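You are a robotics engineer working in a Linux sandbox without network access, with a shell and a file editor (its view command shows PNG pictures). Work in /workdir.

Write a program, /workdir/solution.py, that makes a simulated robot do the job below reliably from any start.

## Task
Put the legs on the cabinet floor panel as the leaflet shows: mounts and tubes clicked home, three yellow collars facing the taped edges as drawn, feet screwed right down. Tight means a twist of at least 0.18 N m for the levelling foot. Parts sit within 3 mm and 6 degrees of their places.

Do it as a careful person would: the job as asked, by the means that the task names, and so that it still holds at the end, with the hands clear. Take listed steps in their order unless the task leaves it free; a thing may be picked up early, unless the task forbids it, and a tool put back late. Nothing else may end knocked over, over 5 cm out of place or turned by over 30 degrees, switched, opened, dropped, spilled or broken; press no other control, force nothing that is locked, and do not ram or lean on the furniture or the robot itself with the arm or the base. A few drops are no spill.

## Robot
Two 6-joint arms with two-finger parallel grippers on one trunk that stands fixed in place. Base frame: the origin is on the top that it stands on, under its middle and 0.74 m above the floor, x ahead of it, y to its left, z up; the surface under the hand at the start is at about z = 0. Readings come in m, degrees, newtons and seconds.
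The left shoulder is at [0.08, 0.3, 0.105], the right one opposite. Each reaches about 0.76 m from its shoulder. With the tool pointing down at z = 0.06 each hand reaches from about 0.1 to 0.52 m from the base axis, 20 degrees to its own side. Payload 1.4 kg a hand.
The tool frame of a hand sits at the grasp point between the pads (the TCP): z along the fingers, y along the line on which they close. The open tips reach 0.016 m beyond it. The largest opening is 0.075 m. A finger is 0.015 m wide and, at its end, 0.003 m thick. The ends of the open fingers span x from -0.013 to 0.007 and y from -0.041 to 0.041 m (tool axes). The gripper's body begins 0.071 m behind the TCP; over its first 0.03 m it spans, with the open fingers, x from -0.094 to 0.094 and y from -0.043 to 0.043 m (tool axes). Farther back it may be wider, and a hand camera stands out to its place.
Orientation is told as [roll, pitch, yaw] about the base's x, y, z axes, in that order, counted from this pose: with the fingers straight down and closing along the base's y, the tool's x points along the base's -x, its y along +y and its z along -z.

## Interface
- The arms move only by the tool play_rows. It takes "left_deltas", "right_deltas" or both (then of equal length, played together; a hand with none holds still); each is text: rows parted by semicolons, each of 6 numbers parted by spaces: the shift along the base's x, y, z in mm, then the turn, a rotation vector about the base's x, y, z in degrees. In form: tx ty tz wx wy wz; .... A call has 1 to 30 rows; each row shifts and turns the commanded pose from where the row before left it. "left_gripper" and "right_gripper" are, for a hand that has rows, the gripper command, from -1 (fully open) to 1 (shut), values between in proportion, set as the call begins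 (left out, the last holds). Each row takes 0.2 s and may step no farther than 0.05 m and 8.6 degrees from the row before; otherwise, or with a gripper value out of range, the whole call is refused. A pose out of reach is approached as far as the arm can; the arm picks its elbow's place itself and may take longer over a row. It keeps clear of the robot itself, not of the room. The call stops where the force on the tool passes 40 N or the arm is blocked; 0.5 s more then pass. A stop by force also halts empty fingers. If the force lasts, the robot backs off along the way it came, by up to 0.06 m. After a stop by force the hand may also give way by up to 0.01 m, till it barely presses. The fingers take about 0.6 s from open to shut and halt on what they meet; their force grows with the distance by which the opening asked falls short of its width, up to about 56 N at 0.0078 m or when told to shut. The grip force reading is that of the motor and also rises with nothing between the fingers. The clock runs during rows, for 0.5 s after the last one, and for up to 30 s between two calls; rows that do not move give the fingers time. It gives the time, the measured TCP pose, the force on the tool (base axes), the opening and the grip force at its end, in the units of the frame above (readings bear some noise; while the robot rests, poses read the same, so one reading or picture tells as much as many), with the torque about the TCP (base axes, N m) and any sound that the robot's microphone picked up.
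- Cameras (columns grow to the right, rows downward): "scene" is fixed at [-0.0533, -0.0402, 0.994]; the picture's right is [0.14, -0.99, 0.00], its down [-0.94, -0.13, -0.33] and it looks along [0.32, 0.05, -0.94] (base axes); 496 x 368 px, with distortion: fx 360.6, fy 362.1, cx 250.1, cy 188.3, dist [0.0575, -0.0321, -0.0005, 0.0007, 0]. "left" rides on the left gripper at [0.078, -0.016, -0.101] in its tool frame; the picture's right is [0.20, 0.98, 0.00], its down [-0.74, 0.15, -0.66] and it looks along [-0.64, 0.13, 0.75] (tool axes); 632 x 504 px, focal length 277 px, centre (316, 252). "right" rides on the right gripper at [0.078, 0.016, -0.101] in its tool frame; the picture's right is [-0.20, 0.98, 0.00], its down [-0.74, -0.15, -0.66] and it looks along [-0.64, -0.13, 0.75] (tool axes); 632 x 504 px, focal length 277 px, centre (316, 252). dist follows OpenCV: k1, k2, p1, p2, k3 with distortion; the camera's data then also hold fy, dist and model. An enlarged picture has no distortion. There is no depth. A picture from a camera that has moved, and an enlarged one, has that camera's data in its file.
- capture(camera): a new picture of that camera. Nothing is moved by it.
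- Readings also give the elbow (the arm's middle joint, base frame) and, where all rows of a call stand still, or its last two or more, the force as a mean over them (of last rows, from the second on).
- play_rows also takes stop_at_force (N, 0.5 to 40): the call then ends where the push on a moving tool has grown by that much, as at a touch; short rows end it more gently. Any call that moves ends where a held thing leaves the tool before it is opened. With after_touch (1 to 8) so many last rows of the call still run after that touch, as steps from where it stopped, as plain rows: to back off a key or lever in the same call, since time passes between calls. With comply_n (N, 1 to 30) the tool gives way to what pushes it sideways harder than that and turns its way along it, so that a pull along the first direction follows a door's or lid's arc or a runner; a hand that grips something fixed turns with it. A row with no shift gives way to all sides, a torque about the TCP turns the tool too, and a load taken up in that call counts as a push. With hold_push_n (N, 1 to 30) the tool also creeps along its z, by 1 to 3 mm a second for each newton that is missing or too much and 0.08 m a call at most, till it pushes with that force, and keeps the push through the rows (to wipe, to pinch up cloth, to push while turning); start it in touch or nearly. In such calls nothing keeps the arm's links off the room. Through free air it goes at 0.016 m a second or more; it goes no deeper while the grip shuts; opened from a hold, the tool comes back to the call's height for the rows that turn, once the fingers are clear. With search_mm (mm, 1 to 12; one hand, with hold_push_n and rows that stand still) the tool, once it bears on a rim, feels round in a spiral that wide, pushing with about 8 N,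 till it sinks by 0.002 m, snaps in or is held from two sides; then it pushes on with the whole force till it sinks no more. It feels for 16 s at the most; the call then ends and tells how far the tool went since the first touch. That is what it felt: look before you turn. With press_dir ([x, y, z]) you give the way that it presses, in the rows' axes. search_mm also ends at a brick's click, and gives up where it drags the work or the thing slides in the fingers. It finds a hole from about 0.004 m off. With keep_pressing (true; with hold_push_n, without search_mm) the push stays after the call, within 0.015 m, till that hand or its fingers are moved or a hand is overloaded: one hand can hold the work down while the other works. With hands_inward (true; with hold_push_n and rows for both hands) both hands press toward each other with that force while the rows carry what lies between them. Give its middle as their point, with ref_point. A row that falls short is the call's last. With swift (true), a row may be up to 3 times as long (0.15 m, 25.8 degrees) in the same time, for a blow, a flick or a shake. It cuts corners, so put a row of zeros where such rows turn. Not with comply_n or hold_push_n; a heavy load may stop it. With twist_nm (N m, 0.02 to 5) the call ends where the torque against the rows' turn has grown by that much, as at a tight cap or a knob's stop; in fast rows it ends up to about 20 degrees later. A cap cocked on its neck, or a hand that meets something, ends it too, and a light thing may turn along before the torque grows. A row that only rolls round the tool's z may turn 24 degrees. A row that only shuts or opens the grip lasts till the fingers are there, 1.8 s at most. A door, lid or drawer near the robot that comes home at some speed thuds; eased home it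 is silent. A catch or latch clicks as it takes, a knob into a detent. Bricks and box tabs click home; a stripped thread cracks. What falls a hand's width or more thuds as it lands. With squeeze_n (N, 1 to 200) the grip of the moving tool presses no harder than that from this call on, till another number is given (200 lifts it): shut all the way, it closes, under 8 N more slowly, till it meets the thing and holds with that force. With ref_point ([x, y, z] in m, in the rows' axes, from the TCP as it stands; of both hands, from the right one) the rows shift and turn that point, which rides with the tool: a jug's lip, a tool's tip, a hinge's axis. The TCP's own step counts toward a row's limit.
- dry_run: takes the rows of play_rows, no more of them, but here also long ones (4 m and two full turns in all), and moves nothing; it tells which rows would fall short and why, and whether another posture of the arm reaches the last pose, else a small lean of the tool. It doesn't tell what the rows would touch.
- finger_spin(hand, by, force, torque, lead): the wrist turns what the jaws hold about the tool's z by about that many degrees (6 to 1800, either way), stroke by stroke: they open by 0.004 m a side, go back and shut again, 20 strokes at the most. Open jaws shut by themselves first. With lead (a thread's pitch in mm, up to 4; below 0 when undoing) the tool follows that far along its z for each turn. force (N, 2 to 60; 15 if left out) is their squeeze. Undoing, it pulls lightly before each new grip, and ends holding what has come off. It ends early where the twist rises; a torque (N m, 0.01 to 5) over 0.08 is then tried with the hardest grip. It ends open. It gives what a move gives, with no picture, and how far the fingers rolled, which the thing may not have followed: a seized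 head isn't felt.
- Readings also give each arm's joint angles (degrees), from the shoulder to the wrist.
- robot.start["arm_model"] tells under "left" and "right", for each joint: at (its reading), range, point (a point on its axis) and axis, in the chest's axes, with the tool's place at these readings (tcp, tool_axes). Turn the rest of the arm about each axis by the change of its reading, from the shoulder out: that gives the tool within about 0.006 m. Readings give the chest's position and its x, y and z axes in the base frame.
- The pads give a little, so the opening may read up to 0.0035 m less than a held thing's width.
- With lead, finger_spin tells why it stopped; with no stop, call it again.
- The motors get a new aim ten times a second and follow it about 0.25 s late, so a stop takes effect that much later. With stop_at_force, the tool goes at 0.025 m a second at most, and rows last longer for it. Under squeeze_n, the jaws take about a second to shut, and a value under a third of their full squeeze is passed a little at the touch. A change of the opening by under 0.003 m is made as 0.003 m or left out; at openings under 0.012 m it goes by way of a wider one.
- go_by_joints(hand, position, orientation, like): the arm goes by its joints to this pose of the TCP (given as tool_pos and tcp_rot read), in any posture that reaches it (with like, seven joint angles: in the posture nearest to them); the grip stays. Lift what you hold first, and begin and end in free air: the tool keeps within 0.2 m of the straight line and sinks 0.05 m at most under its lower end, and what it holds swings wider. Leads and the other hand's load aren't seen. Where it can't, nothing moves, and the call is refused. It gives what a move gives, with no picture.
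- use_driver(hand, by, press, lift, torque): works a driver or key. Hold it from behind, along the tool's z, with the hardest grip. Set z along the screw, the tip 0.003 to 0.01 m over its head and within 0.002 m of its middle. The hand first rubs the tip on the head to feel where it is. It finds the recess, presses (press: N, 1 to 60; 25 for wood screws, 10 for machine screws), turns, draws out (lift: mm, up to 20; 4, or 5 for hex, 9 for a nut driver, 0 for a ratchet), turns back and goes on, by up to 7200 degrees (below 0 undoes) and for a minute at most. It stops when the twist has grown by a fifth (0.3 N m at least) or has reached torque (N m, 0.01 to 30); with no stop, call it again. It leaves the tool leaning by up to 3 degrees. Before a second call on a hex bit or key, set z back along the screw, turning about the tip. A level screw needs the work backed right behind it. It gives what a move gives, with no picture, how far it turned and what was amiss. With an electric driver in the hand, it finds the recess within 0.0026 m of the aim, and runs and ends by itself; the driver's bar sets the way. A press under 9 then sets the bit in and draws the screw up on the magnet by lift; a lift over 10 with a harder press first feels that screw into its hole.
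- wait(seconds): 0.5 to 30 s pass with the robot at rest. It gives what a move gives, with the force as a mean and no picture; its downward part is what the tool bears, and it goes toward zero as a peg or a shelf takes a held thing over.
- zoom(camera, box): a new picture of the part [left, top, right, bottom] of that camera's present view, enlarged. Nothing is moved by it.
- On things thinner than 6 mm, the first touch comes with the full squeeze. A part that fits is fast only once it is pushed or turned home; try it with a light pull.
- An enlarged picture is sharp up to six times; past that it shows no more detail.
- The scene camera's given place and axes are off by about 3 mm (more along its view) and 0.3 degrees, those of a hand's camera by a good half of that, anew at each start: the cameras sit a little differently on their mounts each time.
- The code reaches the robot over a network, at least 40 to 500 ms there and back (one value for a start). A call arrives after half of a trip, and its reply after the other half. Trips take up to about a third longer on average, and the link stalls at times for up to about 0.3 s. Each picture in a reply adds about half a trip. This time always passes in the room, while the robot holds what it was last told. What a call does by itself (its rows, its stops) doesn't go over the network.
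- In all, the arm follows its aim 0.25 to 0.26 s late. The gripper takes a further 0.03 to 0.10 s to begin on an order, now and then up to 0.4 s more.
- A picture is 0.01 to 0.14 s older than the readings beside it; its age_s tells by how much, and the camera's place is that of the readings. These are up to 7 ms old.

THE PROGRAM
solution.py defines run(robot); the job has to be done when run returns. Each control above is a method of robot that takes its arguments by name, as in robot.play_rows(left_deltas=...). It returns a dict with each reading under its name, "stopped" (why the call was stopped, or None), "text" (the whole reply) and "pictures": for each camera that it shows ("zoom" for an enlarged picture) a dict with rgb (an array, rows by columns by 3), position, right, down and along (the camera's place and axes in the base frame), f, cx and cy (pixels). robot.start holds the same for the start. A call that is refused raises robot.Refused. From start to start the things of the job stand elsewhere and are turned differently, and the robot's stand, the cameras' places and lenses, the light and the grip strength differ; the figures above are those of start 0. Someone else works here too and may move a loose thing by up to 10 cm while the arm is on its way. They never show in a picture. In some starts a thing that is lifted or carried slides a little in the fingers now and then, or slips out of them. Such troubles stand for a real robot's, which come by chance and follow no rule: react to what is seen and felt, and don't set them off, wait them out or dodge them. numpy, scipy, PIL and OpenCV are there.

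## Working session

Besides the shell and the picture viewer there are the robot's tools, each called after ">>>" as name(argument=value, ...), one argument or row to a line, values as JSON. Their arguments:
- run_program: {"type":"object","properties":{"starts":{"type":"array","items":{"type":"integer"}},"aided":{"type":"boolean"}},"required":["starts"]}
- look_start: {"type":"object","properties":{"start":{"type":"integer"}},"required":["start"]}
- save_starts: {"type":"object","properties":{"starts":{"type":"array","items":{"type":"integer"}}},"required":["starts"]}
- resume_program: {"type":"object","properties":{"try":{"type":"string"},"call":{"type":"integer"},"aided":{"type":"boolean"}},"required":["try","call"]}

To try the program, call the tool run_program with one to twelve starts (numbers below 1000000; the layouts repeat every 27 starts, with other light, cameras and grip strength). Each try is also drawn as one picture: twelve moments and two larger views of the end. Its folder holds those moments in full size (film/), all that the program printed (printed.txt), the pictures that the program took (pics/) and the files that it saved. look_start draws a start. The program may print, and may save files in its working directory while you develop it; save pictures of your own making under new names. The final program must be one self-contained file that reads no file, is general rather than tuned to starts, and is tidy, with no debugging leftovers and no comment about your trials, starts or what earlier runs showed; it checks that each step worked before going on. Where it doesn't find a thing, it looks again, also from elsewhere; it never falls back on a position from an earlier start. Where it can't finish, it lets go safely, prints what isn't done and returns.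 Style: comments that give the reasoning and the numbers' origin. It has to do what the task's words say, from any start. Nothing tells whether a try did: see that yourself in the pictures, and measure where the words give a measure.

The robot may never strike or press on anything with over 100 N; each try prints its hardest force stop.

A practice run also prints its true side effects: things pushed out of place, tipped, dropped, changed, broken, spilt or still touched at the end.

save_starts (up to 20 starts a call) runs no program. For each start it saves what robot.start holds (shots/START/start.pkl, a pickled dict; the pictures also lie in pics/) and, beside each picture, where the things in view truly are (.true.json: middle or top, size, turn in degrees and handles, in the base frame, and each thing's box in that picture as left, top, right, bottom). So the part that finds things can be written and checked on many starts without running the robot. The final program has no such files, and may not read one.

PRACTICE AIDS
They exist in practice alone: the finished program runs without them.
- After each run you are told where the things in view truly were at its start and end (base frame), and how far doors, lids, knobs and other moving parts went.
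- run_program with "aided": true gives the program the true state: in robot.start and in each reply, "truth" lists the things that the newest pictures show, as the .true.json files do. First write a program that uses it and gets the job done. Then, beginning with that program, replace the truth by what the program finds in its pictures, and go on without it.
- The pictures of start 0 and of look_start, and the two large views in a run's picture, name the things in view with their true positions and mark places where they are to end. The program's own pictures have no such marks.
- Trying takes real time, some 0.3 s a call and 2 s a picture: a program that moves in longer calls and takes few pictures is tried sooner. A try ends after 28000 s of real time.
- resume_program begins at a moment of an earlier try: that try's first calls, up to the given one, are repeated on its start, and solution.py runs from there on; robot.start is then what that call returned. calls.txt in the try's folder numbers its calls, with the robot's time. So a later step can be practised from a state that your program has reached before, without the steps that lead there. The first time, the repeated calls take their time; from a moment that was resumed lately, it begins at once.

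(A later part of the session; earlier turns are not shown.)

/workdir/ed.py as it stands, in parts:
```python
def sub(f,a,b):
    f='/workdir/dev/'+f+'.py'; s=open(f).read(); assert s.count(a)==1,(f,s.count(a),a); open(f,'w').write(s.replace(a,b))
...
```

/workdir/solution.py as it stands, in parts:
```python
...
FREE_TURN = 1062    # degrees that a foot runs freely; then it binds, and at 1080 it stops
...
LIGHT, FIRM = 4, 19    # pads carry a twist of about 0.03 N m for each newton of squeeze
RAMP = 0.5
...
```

```bash
cd /workdir && sed -n 255,420p dev/i_job.py; cat fin.py; cat ed.py
```

```text
            self.sight_loose(arm, part)
            if norm(part.pose.p - before.p) < 0.006:
                break
        target = part.pose * grasp
        arm.settle(target.raised(HOVER - 0.008), 0.0015)
        arm.line(target, 0.008)
        arm.settle(target, 0.0012, 3)
        # The fingers centre it between them.
        hold = arm.pose.inv() * part.pose
        arm.grip(0)
        log('   grip', arm.gap, arm.force, 1000 * arm.pose.twist_to(target)[:3])
        if not -0.004 < arm.gap - HANDLING[part.kind].width < (0.018 if part.fallen else 0.004):
            raise Trouble(f"the fingers missed a {part.kind}")
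        arm.part, arm.hold = part, hold.shifted([0, -hold(grasp.p)[1], 0])
        # Lifted straight up beside the arm's base plate, a part would catch on it and pivot in the fingers.
        beside = (part.pose.p - arm.kin.base) * [1, 1, 0]
        away = beside - np.clip(beside, -BASE_PLATE, BASE_PLATE)
        if 0 < norm(away) < 0.042:
            arm.shift(0.009 * away / norm(away) + 0.005 * UP)

    def let_go(self, arm):
        opening, arm.part = opening_for(arm.part), None
        arm.grip(opening)

    def set_down(self, arm, pose):
        """Set the held part on the table or the panel. One that was fallen has to be looked for afterwards."""
        part, self.stance = arm.part, (arm.side, pose * arm.hold.inv())
        self.travel(arm, (pose * arm.hold.inv()).raised(0.025))
        self.sight_held(arm)
        arm.settle((pose * arm.hold.inv()).raised(0.004), 0.0015)
        arm.sink(0.008)
        self.let_go(arm)
        if part.fallen:
            self.bench.loose.remove(part)
        else:
            part.pose = flat_pose(*part.pose.p[:2], pose.p[2], part.pose.yaw)

    def insert(self, arm, leg, goal):
        """Lower the held part into its place until it bears; returns how high (m) it stands above home."""
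        part, place = arm.part, self.bench.panel.inv() * goal
        entry, self.stance = HANDLING[part.kind].entry, (arm.side, goal * arm.hold.inv())
        self.travel(arm, (goal * arm.hold.inv()).raised(entry + 0.02))
        for attempt, aim in enumerate(AIMS):
            if aim == (0, 0):
                arm.settle((goal * arm.hold.inv()).raised(entry + 0.012), 0.002)
                self.sight_held(arm)
                goal = self.sight_panel(arm, leg)[0] * place
            aside = about_z(heading(arm.pose.R[:, 1]) - 90) @ np.r_[aim, 0] / 1000
            arm.settle((goal * arm.hold.inv()).shifted(aside).raised(entry + 0.003), 0.0008, 5)
            log('   aim', aim, 1000 * (part.pose.p - goal.p))
            # A thread would jerk a held foot sideways as it takes, so a foot is let go 0.007 m above it.
            lowest = arm.pose.p[2] - (part.pose.p[2] - goal.p[2]) + THREAD + 0.008
            # A collar has 2.5 mm of play, and at its plate's end of that it slips off the tube's bead and tips.
            drift = 0.0004 * goal.R[:, 0] * (part.kind == "collar")
            sunk = arm.sink(entry + 0.003, lowest if part.kind == "foot" else 0.0, drift)
            height = part.pose.p[2] - goal.p[2]
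            log('   sunk', round(1000 * sunk), 1000 * (part.pose.p - goal.p), arm.force)
            if height < entry - max(0.0045, 0.25 * entry):
                return height
            arm.shift(sunk * UP)
        raise Trouble(f"a {part.kind} doesn't go in")

    def fit(self, arm, leg, goal):
        """Bring the held part home; a foot is only set on its thread."""
        part, bench = arm.part, self.bench
        self.last_leg = leg
        height = self.insert(arm, leg, goal)
        clicks = max(self.link.clicks, self.clicks_due()) + 1
        # From here on it stays where it is, whatever happens.
        arm.part = None
        bench.loose.remove(part)
        bench.fitted[leg][part.kind] = Pose().raised(THREAD if part.kind == "foot" else 0)
        self.turned[leg] = 0.0
        if part.kind in ("mount", "tube"):
            arm.press(part.pose.p, lambda: self.link.clicks >= clicks)
        elif part.kind == "collar" and height > 0.002:
            arm.press(part.pose.p, lambda: arm.force[2] > 8)
        log('   home', round(1000 * ((arm.pose * arm.hold).p - goal.p)[2], 1), arm.force, self.link.clicks)
        arm.grip(HANDLING[part.kind].opening)

    def clicks_due(self):
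        return sum(kind in parts for parts in self.bench.fitted for kind in ("mount", "tube"))

    def stance_at(self, kind, leg, swings=(0,)):
        """The best arm and grasp for a fitted part, and which of the swings (degrees both ways) it allows."""
        bench, pose = self.bench, self.bench.pose_of(kind, leg)
        # Where pressing is the whole purpose, the strongest stance is wanted.
        push = 40 if kind in ("mount", "tube") else HANDLING[kind].push
        for _ in range(MOST_PLANS):
            costs = bench.stances(self.arms, kind, pose, 0.025, bench.posts(but_leg=leg), push) + grasp_costs(kind)
            # A short swing means many grips, and each is a chance to nudge the leg.
            costs = np.array([np.max([np.roll(costs, k, axis=2) for k in range(-swing // 10, swing // 10 + 1)], axis=0)
                              + 150 / max(swing, 10) for swing in swings])
            if np.isinf(costs.min()):
                break
            s, a, b, k = np.unravel_index(costs.argmin(), costs.shape)
            log('   stance', self.arms[a].side, LEANS[b], 10 * k, swings[s], round(costs.min(), 1))
            arm, swing = self.arms[a], swings[s]
            if all(self.gets_to(arm, pose * grasp_on(kind, TURNS[k] + end, LEANS[b]), 0.01) for end in {-swing, swing}):
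                return arm, grasp_on(kind, TURNS[k], LEANS[b]), swing
        raise Trouble(f"a {kind} is out of reach")

    def sight_fitted(self, arm, kind, leg):
        """Measure a fitted part's height. Returns the motion that takes things from their places on the bench
        to where this hand sees them, how much of the part's outline agreed, and its turn from its seat."""
        bench = self.bench
        panel, view = self.sight_panel(arm, leg)
        seen = panel * bench.panel.inv()
        part = Part(kind, seen * bench.pose_of(kind, leg))
        # The feet overhang all else, and parts of its own colour merge with it.
        others = solids_of(Part(name, seen * bench.pose_of(name, other))
                           for other in range(4) for name in bench.fitted[other]
                           if (name, other) != (kind, leg) and (name == "foot" or COLOURS[name] == COLOURS[kind]))
        if kind == "collar":
            others.append((seen * bench.pose_of("tube", leg))(TUBE_NECK))
        starts = [part.pose * flat_pose(0, 0, 0, turn) for turn in range(0, 360, 36 if kind == "collar" else 360)]
        freedom = freedom_about(part.pose, part.pose, (0.5, 0.5, 3), (0.6, 0.6, 7))
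        pose, share, length = best_of((fit_outline([view], part.pieces(), start, freedom, others, (2, 5), 0.0002)
                                       for start in starts), 0.75)
        offset = (seen * bench.seat(kind, leg)).inv() * pose
        log('   fitted', kind, leg, round(share, 2), round(length, 2), 1000 * offset.p, round(offset.yaw, 1))
        save('fitted', view, fits=[(SHAPES[kind], pose)])
        if share > 0.55:
            bench.fitted[leg][kind] = Pose(max(offset.p[2], 0) * UP, bench.fitted[leg][kind].R)
        return seen, share, offset.yaw

    def reach_round(self, kind, leg, swings=(0,)):
        """Bring open fingers down round a fitted part; returns the arm, the grasp and the swing."""
        arm, grasp, swing = self.stance_at(kind, leg, swings)
        if kind == "tube":    # above a collar
            grasp = grasp.raised(0.01)
        self.last_leg, self.stance = leg, (arm.side, self.bench.pose_of(kind, leg) * grasp)
        self.aligned.discard(leg)
        self.travel(arm, (self.bench.pose_of(kind, leg) * grasp).raised(0.028), HANDLING[kind].opening)
        seen, share, _ = self.sight_fitted(arm, kind, leg)
        if share < 0.2:
            raise Trouble(f"a fitted {kind} isn't in its place")
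        target = seen * self.bench.pose_of(kind, leg) * grasp
        arm.settle(target.raised(0.024), 0.0015)
        arm.line(target, 0.008)
        return arm, grasp, swing

    def take_hold(self, arm, kind, leg, grasp, squeeze=200):
        """Shut the fingers on a fitted part without pushing it sideways; returns a point on its axis.

        The picture is taken in the very posture of the grip, where the arm's errors cancel best."""
        pose = self.sight_fitted(arm, kind, leg)[0] * self.bench.pose_of(kind, leg) * grasp
        arm.settle(pose, 0.0025, 6, off_centre=0.0005)
        log('   aimed', 1000 * (arm.pose.p - pose.p) @ pose.R, np.degrees(pose.twist_to(arm.pose)[3:]))
        arm.grip(0, squeeze)
        log('   hold', 1000 * (arm.pose.p - pose.p) @ pose.R, arm.gap, arm.force)
        if abs(arm.gap - HANDLING[kind].width) > 0.004:
            raise Trouble(f"the fingers missed a fitted {kind}")
        return pose.p

    def grip_foot(self, arm, leg, grasp, turn, squeeze=LIGHT):
        """Turn the open fingers round a foot by some degrees from a grasp, and grip it there."""
        grasp = flat_pose(0, 0, 0, turn) * grasp
        start = self.bench.pose_of("foot", leg) * grasp
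        arm.orbit(arm.pose.p, wrap(start.yaw - arm.pose.yaw), arm.pose.p[2] - start.p[2])
        return self.take_hold(arm, "foot", leg, grasp, squeeze)

    def turn_foot(self, arm, leg, axis, degrees, **options):
        """Screw a gripped foot in (or out, below 0) and count its turns; False if twist_nm ended it."""
        bench, yaw = self.bench, arm.pose.yaw
        free = arm.orbit(axis, -degrees, PITCH * degrees / 360, **options)
"""Final build: dev sources without the logging lines."""
import glob,re,ast,sys,builtins
s=''.join(open(f).read() for f in sorted(glob.glob('/workdir/dev/[a-j]_*.py')))
s=''.join(l for l in s.splitlines(True) if not re.match(r'\s*(log|save|save_all|checkpoint)\(',l))
for a,b in [('misfits = arm.kin.calibrate','arm.kin.calibrate'),
            ('''its weights).

        Returns each shot's misfit in standard deviations."""''','its weights)."""'),
            ('        return sizes\n',''),
            ('pose, share, length = best_of(map(fit','pose, share, _ = best_of(map(fit'),
            ('''pose, share, length = best_of((fit_outline([view], part.pieces(), start, freedom, others, (2, 5), 0.0002)
                                       for''','''pose, share, _ = best_of((fit_outline([view], part.pieces(), start, freedom, others, (2, 5), 0.0002)
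                                  for'''),
            ('for attempt, aim in enumerate(AIMS):','for aim in AIMS:')]:
    assert s.count(a)==1,a; s=s.replace(a,b)
t=ast.parse(s)
for f in ast.walk(t):
    if isinstance(f,ast.FunctionDef):
        st={n.id for n in ast.walk(f) if isinstance(n,ast.Name) and isinstance(n.ctx,ast.Store)}|{a.arg for a in f.args.args}
        ld={n.id for n in ast.walk(f) if isinstance(n,ast.Name) and isinstance(n.ctx,ast.Load)}
        if st-ld-{'_','self'}: print('unused in',f.name,st-ld-{'_','self'})
ld={n.id for n in ast.walk(t) if isinstance(n,ast.Name) and isinstance(n.ctx,ast.Load)}
at={n.attr for n in ast.walk(t) if isinstance(n,ast.Attribute) and isinstance(n.ctx,ast.Load)}
st={n.id for n in ast.walk(t) if isinstance(n,ast.Name) and isinstance(n.ctx,ast.Store)}|{n.name for n in ast.walk(t) if isinstance(n,(ast.FunctionDef,ast.ClassDef))}
imp={(a.asname or a.name) for n in ast.walk(t) if isinstance(n,(ast.Import,ast.ImportFrom)) for a in n.names}
args={a.arg for n in ast.walk(t) if isinstance(n,ast.arguments) for a in n.args+[n.vararg,n.kwarg] if a}|{n.name for n in ast.walk(t) if isinstance(n,ast.ExceptHandler)}
print('never used:',sorted((st|imp)-ld-at-{'_','run','__init__','__mul__','__call__'}))
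print('attributes never read:',sorted({n.attr for n in ast.walk(t) if isinstance(n,ast.Attribute) and isinstance(n.ctx,ast.Store)}-at))
print('undefined:',sorted(ld-st-imp-args-set(dir(builtins))))
open(sys.argv[1] if len(sys.argv)>1 else '/workdir/solution.py','w').write(s); print(len(s.splitlines()),'lines')
def sub(f,a,b):
    f='/workdir/dev/'+f+'.py'; s=open(f).read(); assert s.count(a)==1,(f,s.count(a),a); open(f,'w').write(s.replace(a,b))
def between(f,a,b,new):
    f='/workdir/dev/'+f+'.py'; s=open(f).read(); assert s.count(a)==1,(f,s.count(a),a); i=s.index(a); j=s.index(b,i+1) if b else len(s); open(f,'w').write(s[:i]+new+s[j:])
```

```bash
cd /workdir && cat dev/f_arm.py; diff -r old/dev_0305 dev | grep -v '^Only' | head -200
```

```text
# ---- Moving an arm ----

STILL = np.zeros(6)
FULL_GAP = 0.075
# Joint stiffness (N m a radian), measured by pressing the shut fingers on the panel.
STIFFNESS = np.array([80.0, 80.0, 80.0, 10.0, 10.0, 10.0])
# Balls round the left hand that the robot keeps off its own body, fitted to what dry_run allows:
# the middle (x, y, z) and how far it stays from the upper arm, the stand and the base plate.
HAND_BALLS = np.array([[74, -17, -102, 55, 79, 55], [83, -20, -184, 80, 109, 75],    # the camera and its stalk
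                       [3, -61, -58, 51, 74, 44], [1, 61, -55, 51, 74, 44],          # the fingers' roots
                       [-63, -40, -63, 73, 97, 66], [-48, 43, -59, 68, 92, 56],      # the body
                       [-29, -2, -15, 96, 99, 76]]) / 1000                           # the tips


def row_of(twist):
    return " ".join(f"{value:.3f}" for value in np.r_[1000 * twist[:3], np.degrees(twist[3:])])


class Trouble(Exception):
    """A step didn't go as planned."""


class Moved(Trouble):
    """Something isn't where it was last seen."""


class Link:
    """Passes calls on to the robot and counts the catches that are heard to take and to let go."""

    def __init__(self, robot):
        self.robot, self.clicks = robot, 0

    def call(self, control, **arguments):
        try:
            reply = getattr(self.robot, control)(**arguments)
        except self.robot.Refused as refusal:
            raise Trouble(f"{control} was refused: {refusal}") from refusal
        heard = re.findall(r"[a-z]+", str(reply.get("heard", "")))
        self.clicks += heard.count("snap") - heard.count("pop")
        return reply


class Arm:
    """One arm. Its pose is the true one as far as known: the reading with the learnt errors."""

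    def __init__(self, link, side, start):
        self.link, self.side = link, side
        self.outward = 1 if side == "left" else -1
        self.kin = Kinematics(start["arm_model"][side], np.array(start["chest position"]))
        self.q = np.radians(start[side + "_joint angles"])[JOINTS]
        self.direction = np.zeros(6)      # the side of its backlash that each joint lies on
        self.part = self.hold = None      # the part in the fingers, and its pose in the tool's frame
        self.wound = 0.0                  # the force (N) with which it is commanded to bear down
        self.opening = FULL_GAP           # the gap at which the fingers last stood open
        self.note(start)
        self.lens = View(start["pictures"][side])
        self.lens_place = self.read.inv() * self.lens.given

    def note(self, reply):
        self.reply = reply
        q = np.radians(reply[self.side + "_joint angles"])[JOINTS]
        self.direction = np.clip(self.direction + (q - self.q) / np.radians(0.15), -1, 1)
        self.q = q
        turn = Rotation.from_euler("xyz", reply[self.side + "_tcp_rot"], degrees=True).as_matrix()
        self.read = Pose(reply[self.side + "_tool_pos"], turn @ TOOL_DOWN)
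        self.fix = self.kin.correction(q, self.direction)
        self.pose = self.fix * self.read * self.kin.jaws
        self.force = np.array(reply[self.side + "_contact_force"])
        self.torque = np.array(reply[self.side + "_ft_torque"])
        self.gap = reply[self.side + "_finger_gap"]
        if self.part:
            self.part.pose = self.pose * self.hold

    def posture(self):
        q = self.kin.inverse(self.read)
        return self.q if q is None else q

    def play(self, twists, gap=None, **options):
        """Play twists as rows, cut to the allowed 0.05 m and 8.6 degrees; False if twist_nm ended them."""
        rows = []
        for twist in twists:
            pieces = int(max(norm(twist[:3]) / 0.045, norm(twist[3:]) / 0.14)) + 1
            rows += [row_of(twist / pieces)] * pieces
        if gap is not None:
            options[self.side + "_gripper"] = float(np.clip(1 - 2 * gap / FULL_GAP, -1, 1))
            self.opening = gap or self.opening
        for first in range(0, len(rows), 30):
            options[self.side + "_deltas"] = ";".join(rows[first:first + 30])
            self.note(self.link.call("play_rows", **options))
            stopped = self.reply.get("stopped")
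            if stopped:    # the robot then takes the measured pose as the commanded one
                self.wound = 0.0
            if stopped and "twist_nm" in options and "torque" in stopped:
                return False
            if stopped:
                raise Trouble(stopped)
        return True

    def grip(self, gap, squeeze=200):
        self.play([STILL], gap, squeeze_n=squeeze)

    def twists_through(self, postures):
        poses = [self.kin.forward(q)[0] for q in postures]
        return [a.twist_to(b) for a, b in zip(poses, poses[1:])]

    def follow(self, postures, gap=None):
        """Go through joint postures. Rows are relative, so the arm's present sag is carried along."""
        if postures:
            self.play(self.twists_through([self.posture()] + postures) + [STILL], gap)

    def would_reach(self, pose, rise):
        """Whether the robot, which keeps clear of itself, would come down on a pose from rise (m) above it."""
        stops = [self.posture(), self.within_reach(pose.raised(rise + 0.06)),
                 self.kin.solve(pose.raised(rise)), self.kin.solve(pose)]
        if any(q is None for q in stops):
            return False
        # Twelve rows only lead there; it is the last three that have to be reached.
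        path = stops[:1] + [q for a, b, count in zip(stops, stops[1:], (12, 3, 2))
                            for q in np.linspace(a, b, count + 1)[1:]]
        reply = self.link.call("dry_run", **{self.side + "_deltas": ";".join(map(row_of, self.twists_through(path)))})
        short = re.search(r"fall short: row ([\d, ]+)", reply["text"])
        return not short or max(map(int, re.findall(r"\d+", short[1]))) < 15

    def line(self, pose, step=0.012):
        """Go straight to a pose that is near."""
        end = self.kin.solve(pose)
        if self.kin.margin(end) < -1:
            raise Trouble("a pose is out of reach")
        # The reading's error changes along the way, but over a short line it changes evenly.
        whole = self.read.twist_to(self.kin.correction(end, self.direction).inv() * pose * self.kin.jaws.inv())
        count = int(max(norm(whole[:3]) / step, norm(whole[3:]) / 0.08)) + 1
        self.play([whole / count] * count + [STILL])

    def miss(self, pose):
        """How far (m) the tool is from a pose; a turn counts as at 0.1 m from the TCP."""
        twist = self.pose.twist_to(pose)
        return max(norm(twist[:3]), 0.1 * norm(twist[3:]))

    def settle(self, pose, tolerance=0.001, tries=4, off_centre=1.0):
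        """Friction leaves each move about 1 mm off, so correct until it happens to be close.

        off_centre (m) is a limit of its own along the line on which the fingers close."""
        for attempt in range(tries + 3):    # the last three only if it is still far off
            if self.miss(pose) < tolerance and abs((pose.p - self.pose.p) @ pose.R[:, 1]) < off_centre:
                break
            if attempt >= tries and self.miss(pose) < tolerance + 0.003:
                break
            log('      settle', attempt, self.pose.twist_to(pose) * np.repeat([1000, 57.3], 3), when=attempt and self.miss(pose) > tolerance + 0.002)
            self.line(pose)
            if norm(self.force) > 12:    # more than the joints' friction
                break
        if self.miss(pose) > tolerance + 0.004:
            log('   held up', attempt, self.pose.twist_to(pose) * np.repeat([1000, 57.3], 3), self.force, np.degrees(self.q), self.reply['text'][-200:])
            raise Trouble(f"the {self.side} hand is held up {1000 * self.miss(pose):.0f} mm short")

    def shift(self, vector):
        rows = int(norm(vector) / 0.004) + 1
        self.play([np.r_[vector / rows, 0, 0, 0]] * rows + [STILL])

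    def sink(self, most, lowest=0.0, drift=0.0):
        """Go down until the tool bears on something or is at the lowest height; returns the length commanded.

        The first step is the longest, since friction swallows some 5 mm of it. From the third on,
        when a part is past its rim, each step also goes aside by drift."""
        done, step = 0.0, 0.009
        while done < most + 0.01 and self.pose.p[2] > lowest:
            before = self.pose.p[2]
            self.shift(drift * (done > 0.012) - step * UP)
            done += step
            stalled = done > 0.01 and step > 0.004 and before - self.pose.p[2] < 0.0015
            if self.force[2] > (2 if stalled else 4.5):    # friction alone reads up to about 4 N
                break
            step = 0.0025 if lowest else 0.005
        return done

    def bearing(self, q, point, force):
        """What to command so that, at posture q, the tool bears straight down at a point.

        Soft joints would tip the tool and let it skid, so each joint is commanded past its
        place by just what the force will bend it back."""
        lever = point - self.kin.true_pose(q).p
        return q + force * self.kin.jacobian(q).T @ np.r_[-UP, np.cross(lever, -UP)] / STIFFNESS

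    def bear(self, point, force, gap=None):
        """Change the force with which the tool bears down at a point."""
        q, forces = self.posture(), np.linspace(self.wound, force, int(abs(force - self.wound) / 7) + 3)
        self.wound = force
        self.play(self.twists_through([self.bearing(q, point, each) for each in forces]) + [STILL], gap)

    def strength(self, q, point, wanted):
        """How much of a wanted force (N) the arm can bear down with at posture q.

        The robot counts an arm as blocked once its command lies 0.15 m from where it is."""
        for force in range(wanted, 0, -4):
            aim = self.bearing(q, point, force)
            beyond = norm(self.kin.forward(aim)[0].p - point)
            if self.kin.margin(aim) > 0 and beyond < 0.15 and self.own_clearance(aim) > 0:
                return force
        return 0

    def press(self, point, done):
        """Press at a point, ever harder, until done(), nearly at the 40 N stop, or as hard as the arm can."""
        with contextlib.suppress(Trouble):
            while not done() and self.force[2] < 35 and self.wound < 55:
                self.bear(point, self.wound + np.clip((37 - self.force[2]) / 3, 1.5, 8))
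                log('      press', round(self.wound), self.force, round(1000 * self.pose.p[2], 1), self.link.clicks)
                if "out of reach" in self.reply["text"]:
                    break
        # It stays bearing a little: a pull would undo the catch.
        self.bear(point, np.clip(self.wound - self.force[2] + 4, 0, self.wound))
        self.wound = 0.0

    def orbit(self, point, degrees, drop=0.0, **options):
        """Turn the tool about the upright through a point as it sinks by drop; False if twist_nm ended it."""
        shares = np.linspace(0, 1, int(abs(degrees) / 7) + 2)
        postures = [self.kin.solve(self.pose.turned_about(point, about_z(degrees * share)).raised(-drop * share))
                    for share in shares]
        if min(map(self.kin.margin, postures)) < -1:
            raise Trouble("a turn is out of reach")
        return self.play(self.twists_through(postures) + [STILL], **options)

    def azimuth(self, point):
        return heading(np.asarray(point) - self.kin.base)

    def own_clearance(self, q):
        """How far (m) a posture is from those at which the robot stops short of its own body."""
        tool, _, at = self.kin.forward(q)
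        balls = tool(HAND_BALLS[:, :3] * [1, self.outward, 1])
        upper, lifted = (at[2] - at[1]) / norm(at[2] - at[1]), balls - at[1]
        standing = np.abs(balls - self.kin.base * [1, 1, 0])
        gaps = np.array([lifted - upper * np.maximum(lifted @ upper, 0)[:, None],
                         np.maximum(standing - [0, 0, 0.081], 0),
                         np.maximum(standing - [0.016, 0.09, 0.021], 0)])
        return (np.linalg.norm(gaps, axis=2) - HAND_BALLS[:, 3:].T).min()

    def within_reach(self, pose, margin=4.0):
        """The posture for a pose, with as little extra lean away from the shoulder as it takes."""
        across = about_z(self.azimuth(pose.p))[:, 1]
        for extra in range(0, 61, 3):
            leaning = pose.turned_about(pose.p, rot(-across * np.radians(extra)))
            if self.kin.margin(self.kin.inverse(leaning)) > margin - 6:
                q = self.kin.solve(leaning)
                if self.kin.margin(q) > margin:
                    return q
        return None

    def between(self, start, end):
        """Postures from start to end, evenly by the joints, in steps of 5 degrees or 25 mm."""
        if end is None:
            raise Trouble("a pose is out of reach")
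        distance = norm(self.kin.forward(start)[0].p - self.kin.forward(end)[0].p)
        count = int(max(np.degrees(np.abs(end - start).max()) / 5, distance / 0.025)) + 1
        return [start + (end - start) * (i + 1) / count for i in range(count)]

    def look(self, points=None):
        """A picture from the hand's camera, enlarged round the points if any are given."""
        # The pose that comes with a picture strays by up to 1 mm from the hand's reading. The
        # reading is used instead, so that what is seen is measured exactly from the fingers.
        given = self.read * self.lens_place
        self.lens.pose = self.fix * given * self.kin.camera_seat()
        view = View(self.link.call("capture", camera=self.side)["pictures"][self.side] if points is None
                    else self.link.call("zoom", camera=self.side, box=self.lens.box_round(points))["pictures"]["zoom"])
        view.given, view.pose = given, self.lens.pose
        view.hidden = cover(view, self.hand(), 3)
        return view

    def hand(self):
        return [self.pose(solid) for solid in hand_solids(self.gap + 0.001)]

    def links(self):
        """Rough solids round the whole arm, which is 0.1 m thick at most, to mask it in pictures."""
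        at = self.fix(self.kin.forward(self.q)[2])
        joints = [self.kin.base * [1, 1, 0], at[1], at[2], at[3], at[4], self.pose([-0.04, 0, -0.11]),
                  self.pose(self.lens_place.p)]
        ball = lathe((30, -50), (55, -20), (55, 20), (30, 50))[::4]
        # The forearm is cranked: it begins 0.06 m beside the elbow's axis.
        balls = [joint + ball * (1.8 if i == 2 else 1.0) for i, joint in enumerate(joints)]
        return [np.vstack(pair) for pair in zip(balls, balls[1:])] + self.hand()
diff -r old/dev_0305/f_arm.py dev/f_arm.py
216c216
<         """Turn the tool about the upright through a point, bearing down as before; False if twist_nm ended it."""
---
>         """Turn the tool about the upright through a point as it sinks by drop; False if twist_nm ended it."""
222,223c222
<         aims = [self.bearing(q, point, self.wound) for q in postures]
<         return self.play(self.twists_through(aims) + [STILL], **options)
---
>         return self.play(self.twists_through(postures) + [STILL], **options)
diff -r old/dev_0305/i_job.py dev/i_job.py
21,25c21,26
< FREE_TURN = 1048    # degrees that a foot runs freely; it begins to bind at 1066 and stops at 1080
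< # 3 N sideways at a leg's top can lever its mount out of the catch, and a hard grip passes the
< # wrist's friction on to it. So a foot is turned with a light squeeze (N), under a steadying push (N).
< LIGHT, FIRM, STEADYING = 9, 18, 8    # pads carry a twist of about 0.04 N m for each newton of squeeze
< MOST_STEPS, MOST_TROUBLES, MOST_REPEATS, MOST_PLANS = 90, 15, 4, 40    # the job takes about 30 steps
---
> FREE_TURN = 1062    # degrees that a foot runs freely; then it binds, and at 1080 it stops
> # A moment of 0.3 N m can lever a mount out of its catch, and pads that hold fast pass the arm's
> # errors on to it. So a foot is never squeezed (N) much harder than turning it takes.
> LIGHT, FIRM = 4, 19    # pads carry a twist of about 0.03 N m for each newton of squeeze
> RAMP = 0.5
> MOST_STEPS, MOST_TROUBLES, MOST_REPEATS, MOST_PLANS = 150, 15, 4, 40    # the job takes about 30 steps
409,410c410,411
<     def grip_foot(self, arm, leg, grasp, turn):
<         """Turn the open fingers round a foot by some degrees from a grasp, grip it there and steady the leg."""
---
>     def grip_foot(self, arm, leg, grasp, turn, squeeze=LIGHT):
>         """Turn the open fingers round a foot by some degrees from a grasp, and grip it there."""
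414,416c415
<         axis = self.take_hold(arm, "foot", leg, grasp, LIGHT if self.turned[leg] < FREE_TURN else FIRM)
<         arm.bear(axis, STEADYING)
<         return axis
---
>         return self.take_hold(arm, "foot", leg, grasp, squeeze)
419c418
<         """Screw a gripped foot in (or out, below 0); False if twist_nm ended it."""
---
>         """Screw a gripped foot in (or out, below 0) and count its turns; False if twist_nm ended it."""
425c424
<         log('      turn', round(turned, 1), round(self.turned[leg]), free, arm.force, arm.torque, 1000 * (arm.pose.p - axis), self.link.clicks)
---
>         log('      turn', round(turned, 1), round(self.turned[leg]), options, arm.force, arm.torque, 1000 * (arm.pose.p - axis), self.link.clicks)
428,435d426
<     def release_foot(self, arm):
<         """Open as the push is taken off: sooner the hand would drop, later the leg would stand unsteadied."""
<         arm.bear(arm.pose.p, 0.0, HANDLING["foot"].opening)
< 
<     def nearly_down(self, leg):
<         """Whether, by the count of its turns, a foot is about to bind."""
<         return FREE_TURN <= self.turned[leg] < FREE_TURN + 55
< 
439,440c430,431
<         A stop by twist takes the steadying push off with a jerk, so the turns are counted and the
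<         last of them made in small steps. The stop only guards against a wrong count."""
---
>         A stop by twist comes late and with a jerk, so the turns are counted and the last of them
>         made in small steps. The stop only serves where the pads have slipped and the count is wrong."""
442,454c433,448
<         degrees = min(left + 5, room) if left > 0 else room
<         if not self.nearly_down(leg) and not self.turn_foot(arm, leg, axis, degrees, twist_nm=0.24):
<             room -= self.turned[leg] - start
<             start = self.turned[leg] = FREE_TURN + 5
<             arm.bear(axis, STEADYING)
<         # The wrist adds 0.17 N m for each degree that the foot doesn't follow. Binding takes 0.3 N m
<         # and the joints' friction up to 0.15, so a reading of 0.42 is well over the 0.18 asked for.
<         for _ in range(50):
<             if not self.nearly_down(leg) or self.turned[leg] - start > room + 3:
<                 break
<             self.turn_foot(arm, leg, axis, 1.3, squeeze_n=FIRM)
<             log('      again', arm.torque[2], when=arm.torque[2] > 0.42)
<             # One reading may be 0.1 N m off, so a high one is taken again at rest.
---
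>         if left + 25 > room:    # the tightening is left to a stroke that has room for all of it
>             self.turn_foot(arm, leg, axis, min(left - 10, room))
>             return False
>         if left < -80:
>             arm.grip(0, FIRM)
>             if not self.turn_foot(arm, leg, axis, room, twist_nm=0.24):
>                 self.turned[leg] = FREE_TURN + 18
>             return False
>         if left > 0:
>             self.turn_foot(arm, leg, axis, left)
>         begun = arm.pose.p
>         for _ in range(36):
>             squeeze = np.clip(LIGHT + 1 + RAMP * (self.turned[leg] - FREE_TURN) / 1.3, LIGHT, FIRM)
>             self.turn_foot(arm, leg, axis, 1.3, squeeze_n=float(squeeze))
>             # Binding takes 0.25 N m and the joints' friction adds up to 0.15, so 0.42 is well over the
>             # 0.18 asked for. One reading may be 0.1 N m off, so a high one is taken again at rest.
456c450
<                 log('      tight', arm.torque[2])
---
>                 log('      tight', round(squeeze, 1), arm.torque[2])
457a452,454
>             # Where only one pad slips, the hand would walk off the foot.
>             if self.turned[leg] - start > room + 3 or norm(arm.pose.p - begun) > 0.004:
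>                 break
463c460
<         for _ in range(900 // swing):    # five turns
---
>         for _ in range(1300 // swing):    # seven turns
465c462
<             self.release_foot(arm)
---
>             arm.grip(HANDLING["foot"].opening)
486,487c483,484
<             self.turn_foot(arm, leg, self.grip_foot(arm, leg, grasp, swing), 2 * swing, twist_nm=0.24)
<             self.release_foot(arm)
---
>             self.turn_foot(arm, leg, self.grip_foot(arm, leg, grasp, swing), 2 * swing)
>             arm.grip(HANDLING["foot"].opening)
490,491c487,489
<             self.turn_foot(arm, leg, self.grip_foot(arm, leg, grasp, -swing), -2 * swing, twist_nm=0.9)
<             self.release_foot(arm)
---
>             axis = self.grip_foot(arm, leg, grasp, -swing, FIRM if self.turned[leg] > FREE_TURN - 90 else 2 * LIGHT)
>             self.turn_foot(arm, leg, axis, -2 * swing)
>             arm.grip(HANDLING["foot"].opening)
493c491
<         axis = self.grip_foot(arm, leg, grasp, -swing)
---
>         axis = self.grip_foot(arm, leg, grasp, -swing, 2 * LIGHT)
495d492
<         arm.bear(axis, 0.0)
497a495
>         arm.grip(0)
618c616,617
<             arm.bear(arm.pose.p, 0.0)
---
>             with contextlib.suppress(Trouble):    # time for the fingers to shut, if a part has left them
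>                 arm.play([STILL] * 3)
diff -r old/dev_0305/r.py dev/r.py
1c1
< RESUME=('063_start165',95)
---
> RESUME=('068_start201',773)
```

```bash
cd /workdir && python3 - <<'E'
from ed import *
sub('i_job','''RAMP = 0.5
''','')
sub('i_job','''            squeeze = np.clip(LIGHT + 1 + RAMP * (self.turned[leg] - FREE_TURN) / 1.3, LIGHT, FIRM)
''','''            # The squeeze grows with the twist: 12 N, good for 0.36 N m, at the stop 18 degrees on.
            squeeze = np.clip(LIGHT + 1 + 0.385 * (self.turned[leg] - FREE_TURN), LIGHT, FIRM)
''')
sub('i_job','''        if left < -80:
''','''        if left < -80:    # by the count it should have been tight long ago
''')
sub('i_job','''    # seven turns
''','''    # seven turns, for a thread of three: light pads may slip
''')
E
python3 fin.py && awk 'length>120{print FILENAME": "FNR}' solution.py; grep -nE "log\(|save\(|checkpoint|start [0-9]|trial|runs/|open\(" solution.py; sed -n 1,60p solution.py; cp solution.py old/final_1210.py; rm -rf old/dev_1210; cp -r dev old/dev_1210
```

```text
never used: []
attributes never read: []
undefined: []
2271 lines
472:        red, green, blue = np.log(cv2.GaussianBlur(view.rgb.astype(np.float32), (0, 0), 0.7) + 8).transpose(2, 0, 1)
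980:        red, green, blue = np.log(cv2.GaussianBlur(view.rgb.astype(np.float32), (0, 0), 1.2) + 6).transpose(2, 0, 1)
"""Fit four legs to a cabinet's floor panel, in the leaflet's order.

Mounts and tubes are pressed in until their catches are heard, three collars are slid on facing
the taped edges, and the feet are screwed down until the twist rises.

The arms are soft and their readings are off by millimetres and degrees, while the parts go in
with about a millimetre of play. So all is measured with the hands' cameras: the panel's holes
show each arm's errors, and just before a part goes in, both it and the panel are measured again
by their outlines. Job.work always takes the first step that is still wanting, so a dropped or
moved part, or a catch that has let go, is dealt with by looking again and carrying on.

Lengths are in m and angles in degrees (those of joints and twists in radians) unless told otherwise.
"""
import collections
import contextlib
import functools
import itertools
import re

import cv2
import numpy as np
from scipy.optimize import least_squares
from scipy.spatial.transform import Rotation

# ---- Geometry ----

UP = np.array([0.0, 0.0, 1.0])
TOOL_DOWN = np.diag([-1.0, 1.0, -1.0])    # tool axes at roll = pitch = yaw = 0


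def rot(vector):
    """Rotation matrix of a rotation vector (radians)."""
    return cv2.Rodrigues(np.asarray(vector, float))[0]


def rotvec(matrix):
    return Rotation.from_matrix(matrix).as_rotvec()


def about_z(degrees):
    return rot([0.0, 0.0, np.radians(degrees)])


def wrap(degrees, period=360.0):
    return (degrees + period / 2) % period - period / 2


def heading(vector):
    return np.degrees(np.arctan2(vector[1], vector[0]))


def norm(vector):
    return float(np.linalg.norm(vector))


def angle_about(axis, a, b):
    """The turn (radians) about the axis from direction a to direction b."""
    across = [axis[1] * a[2] - axis[2] * a[1], axis[2] * a[0] - axis[0] * a[2], axis[0] * a[1] - axis[1] * a[0]]
    return np.arctan2(b @ across, a @ b - (a @ axis) * (b @ axis))
```

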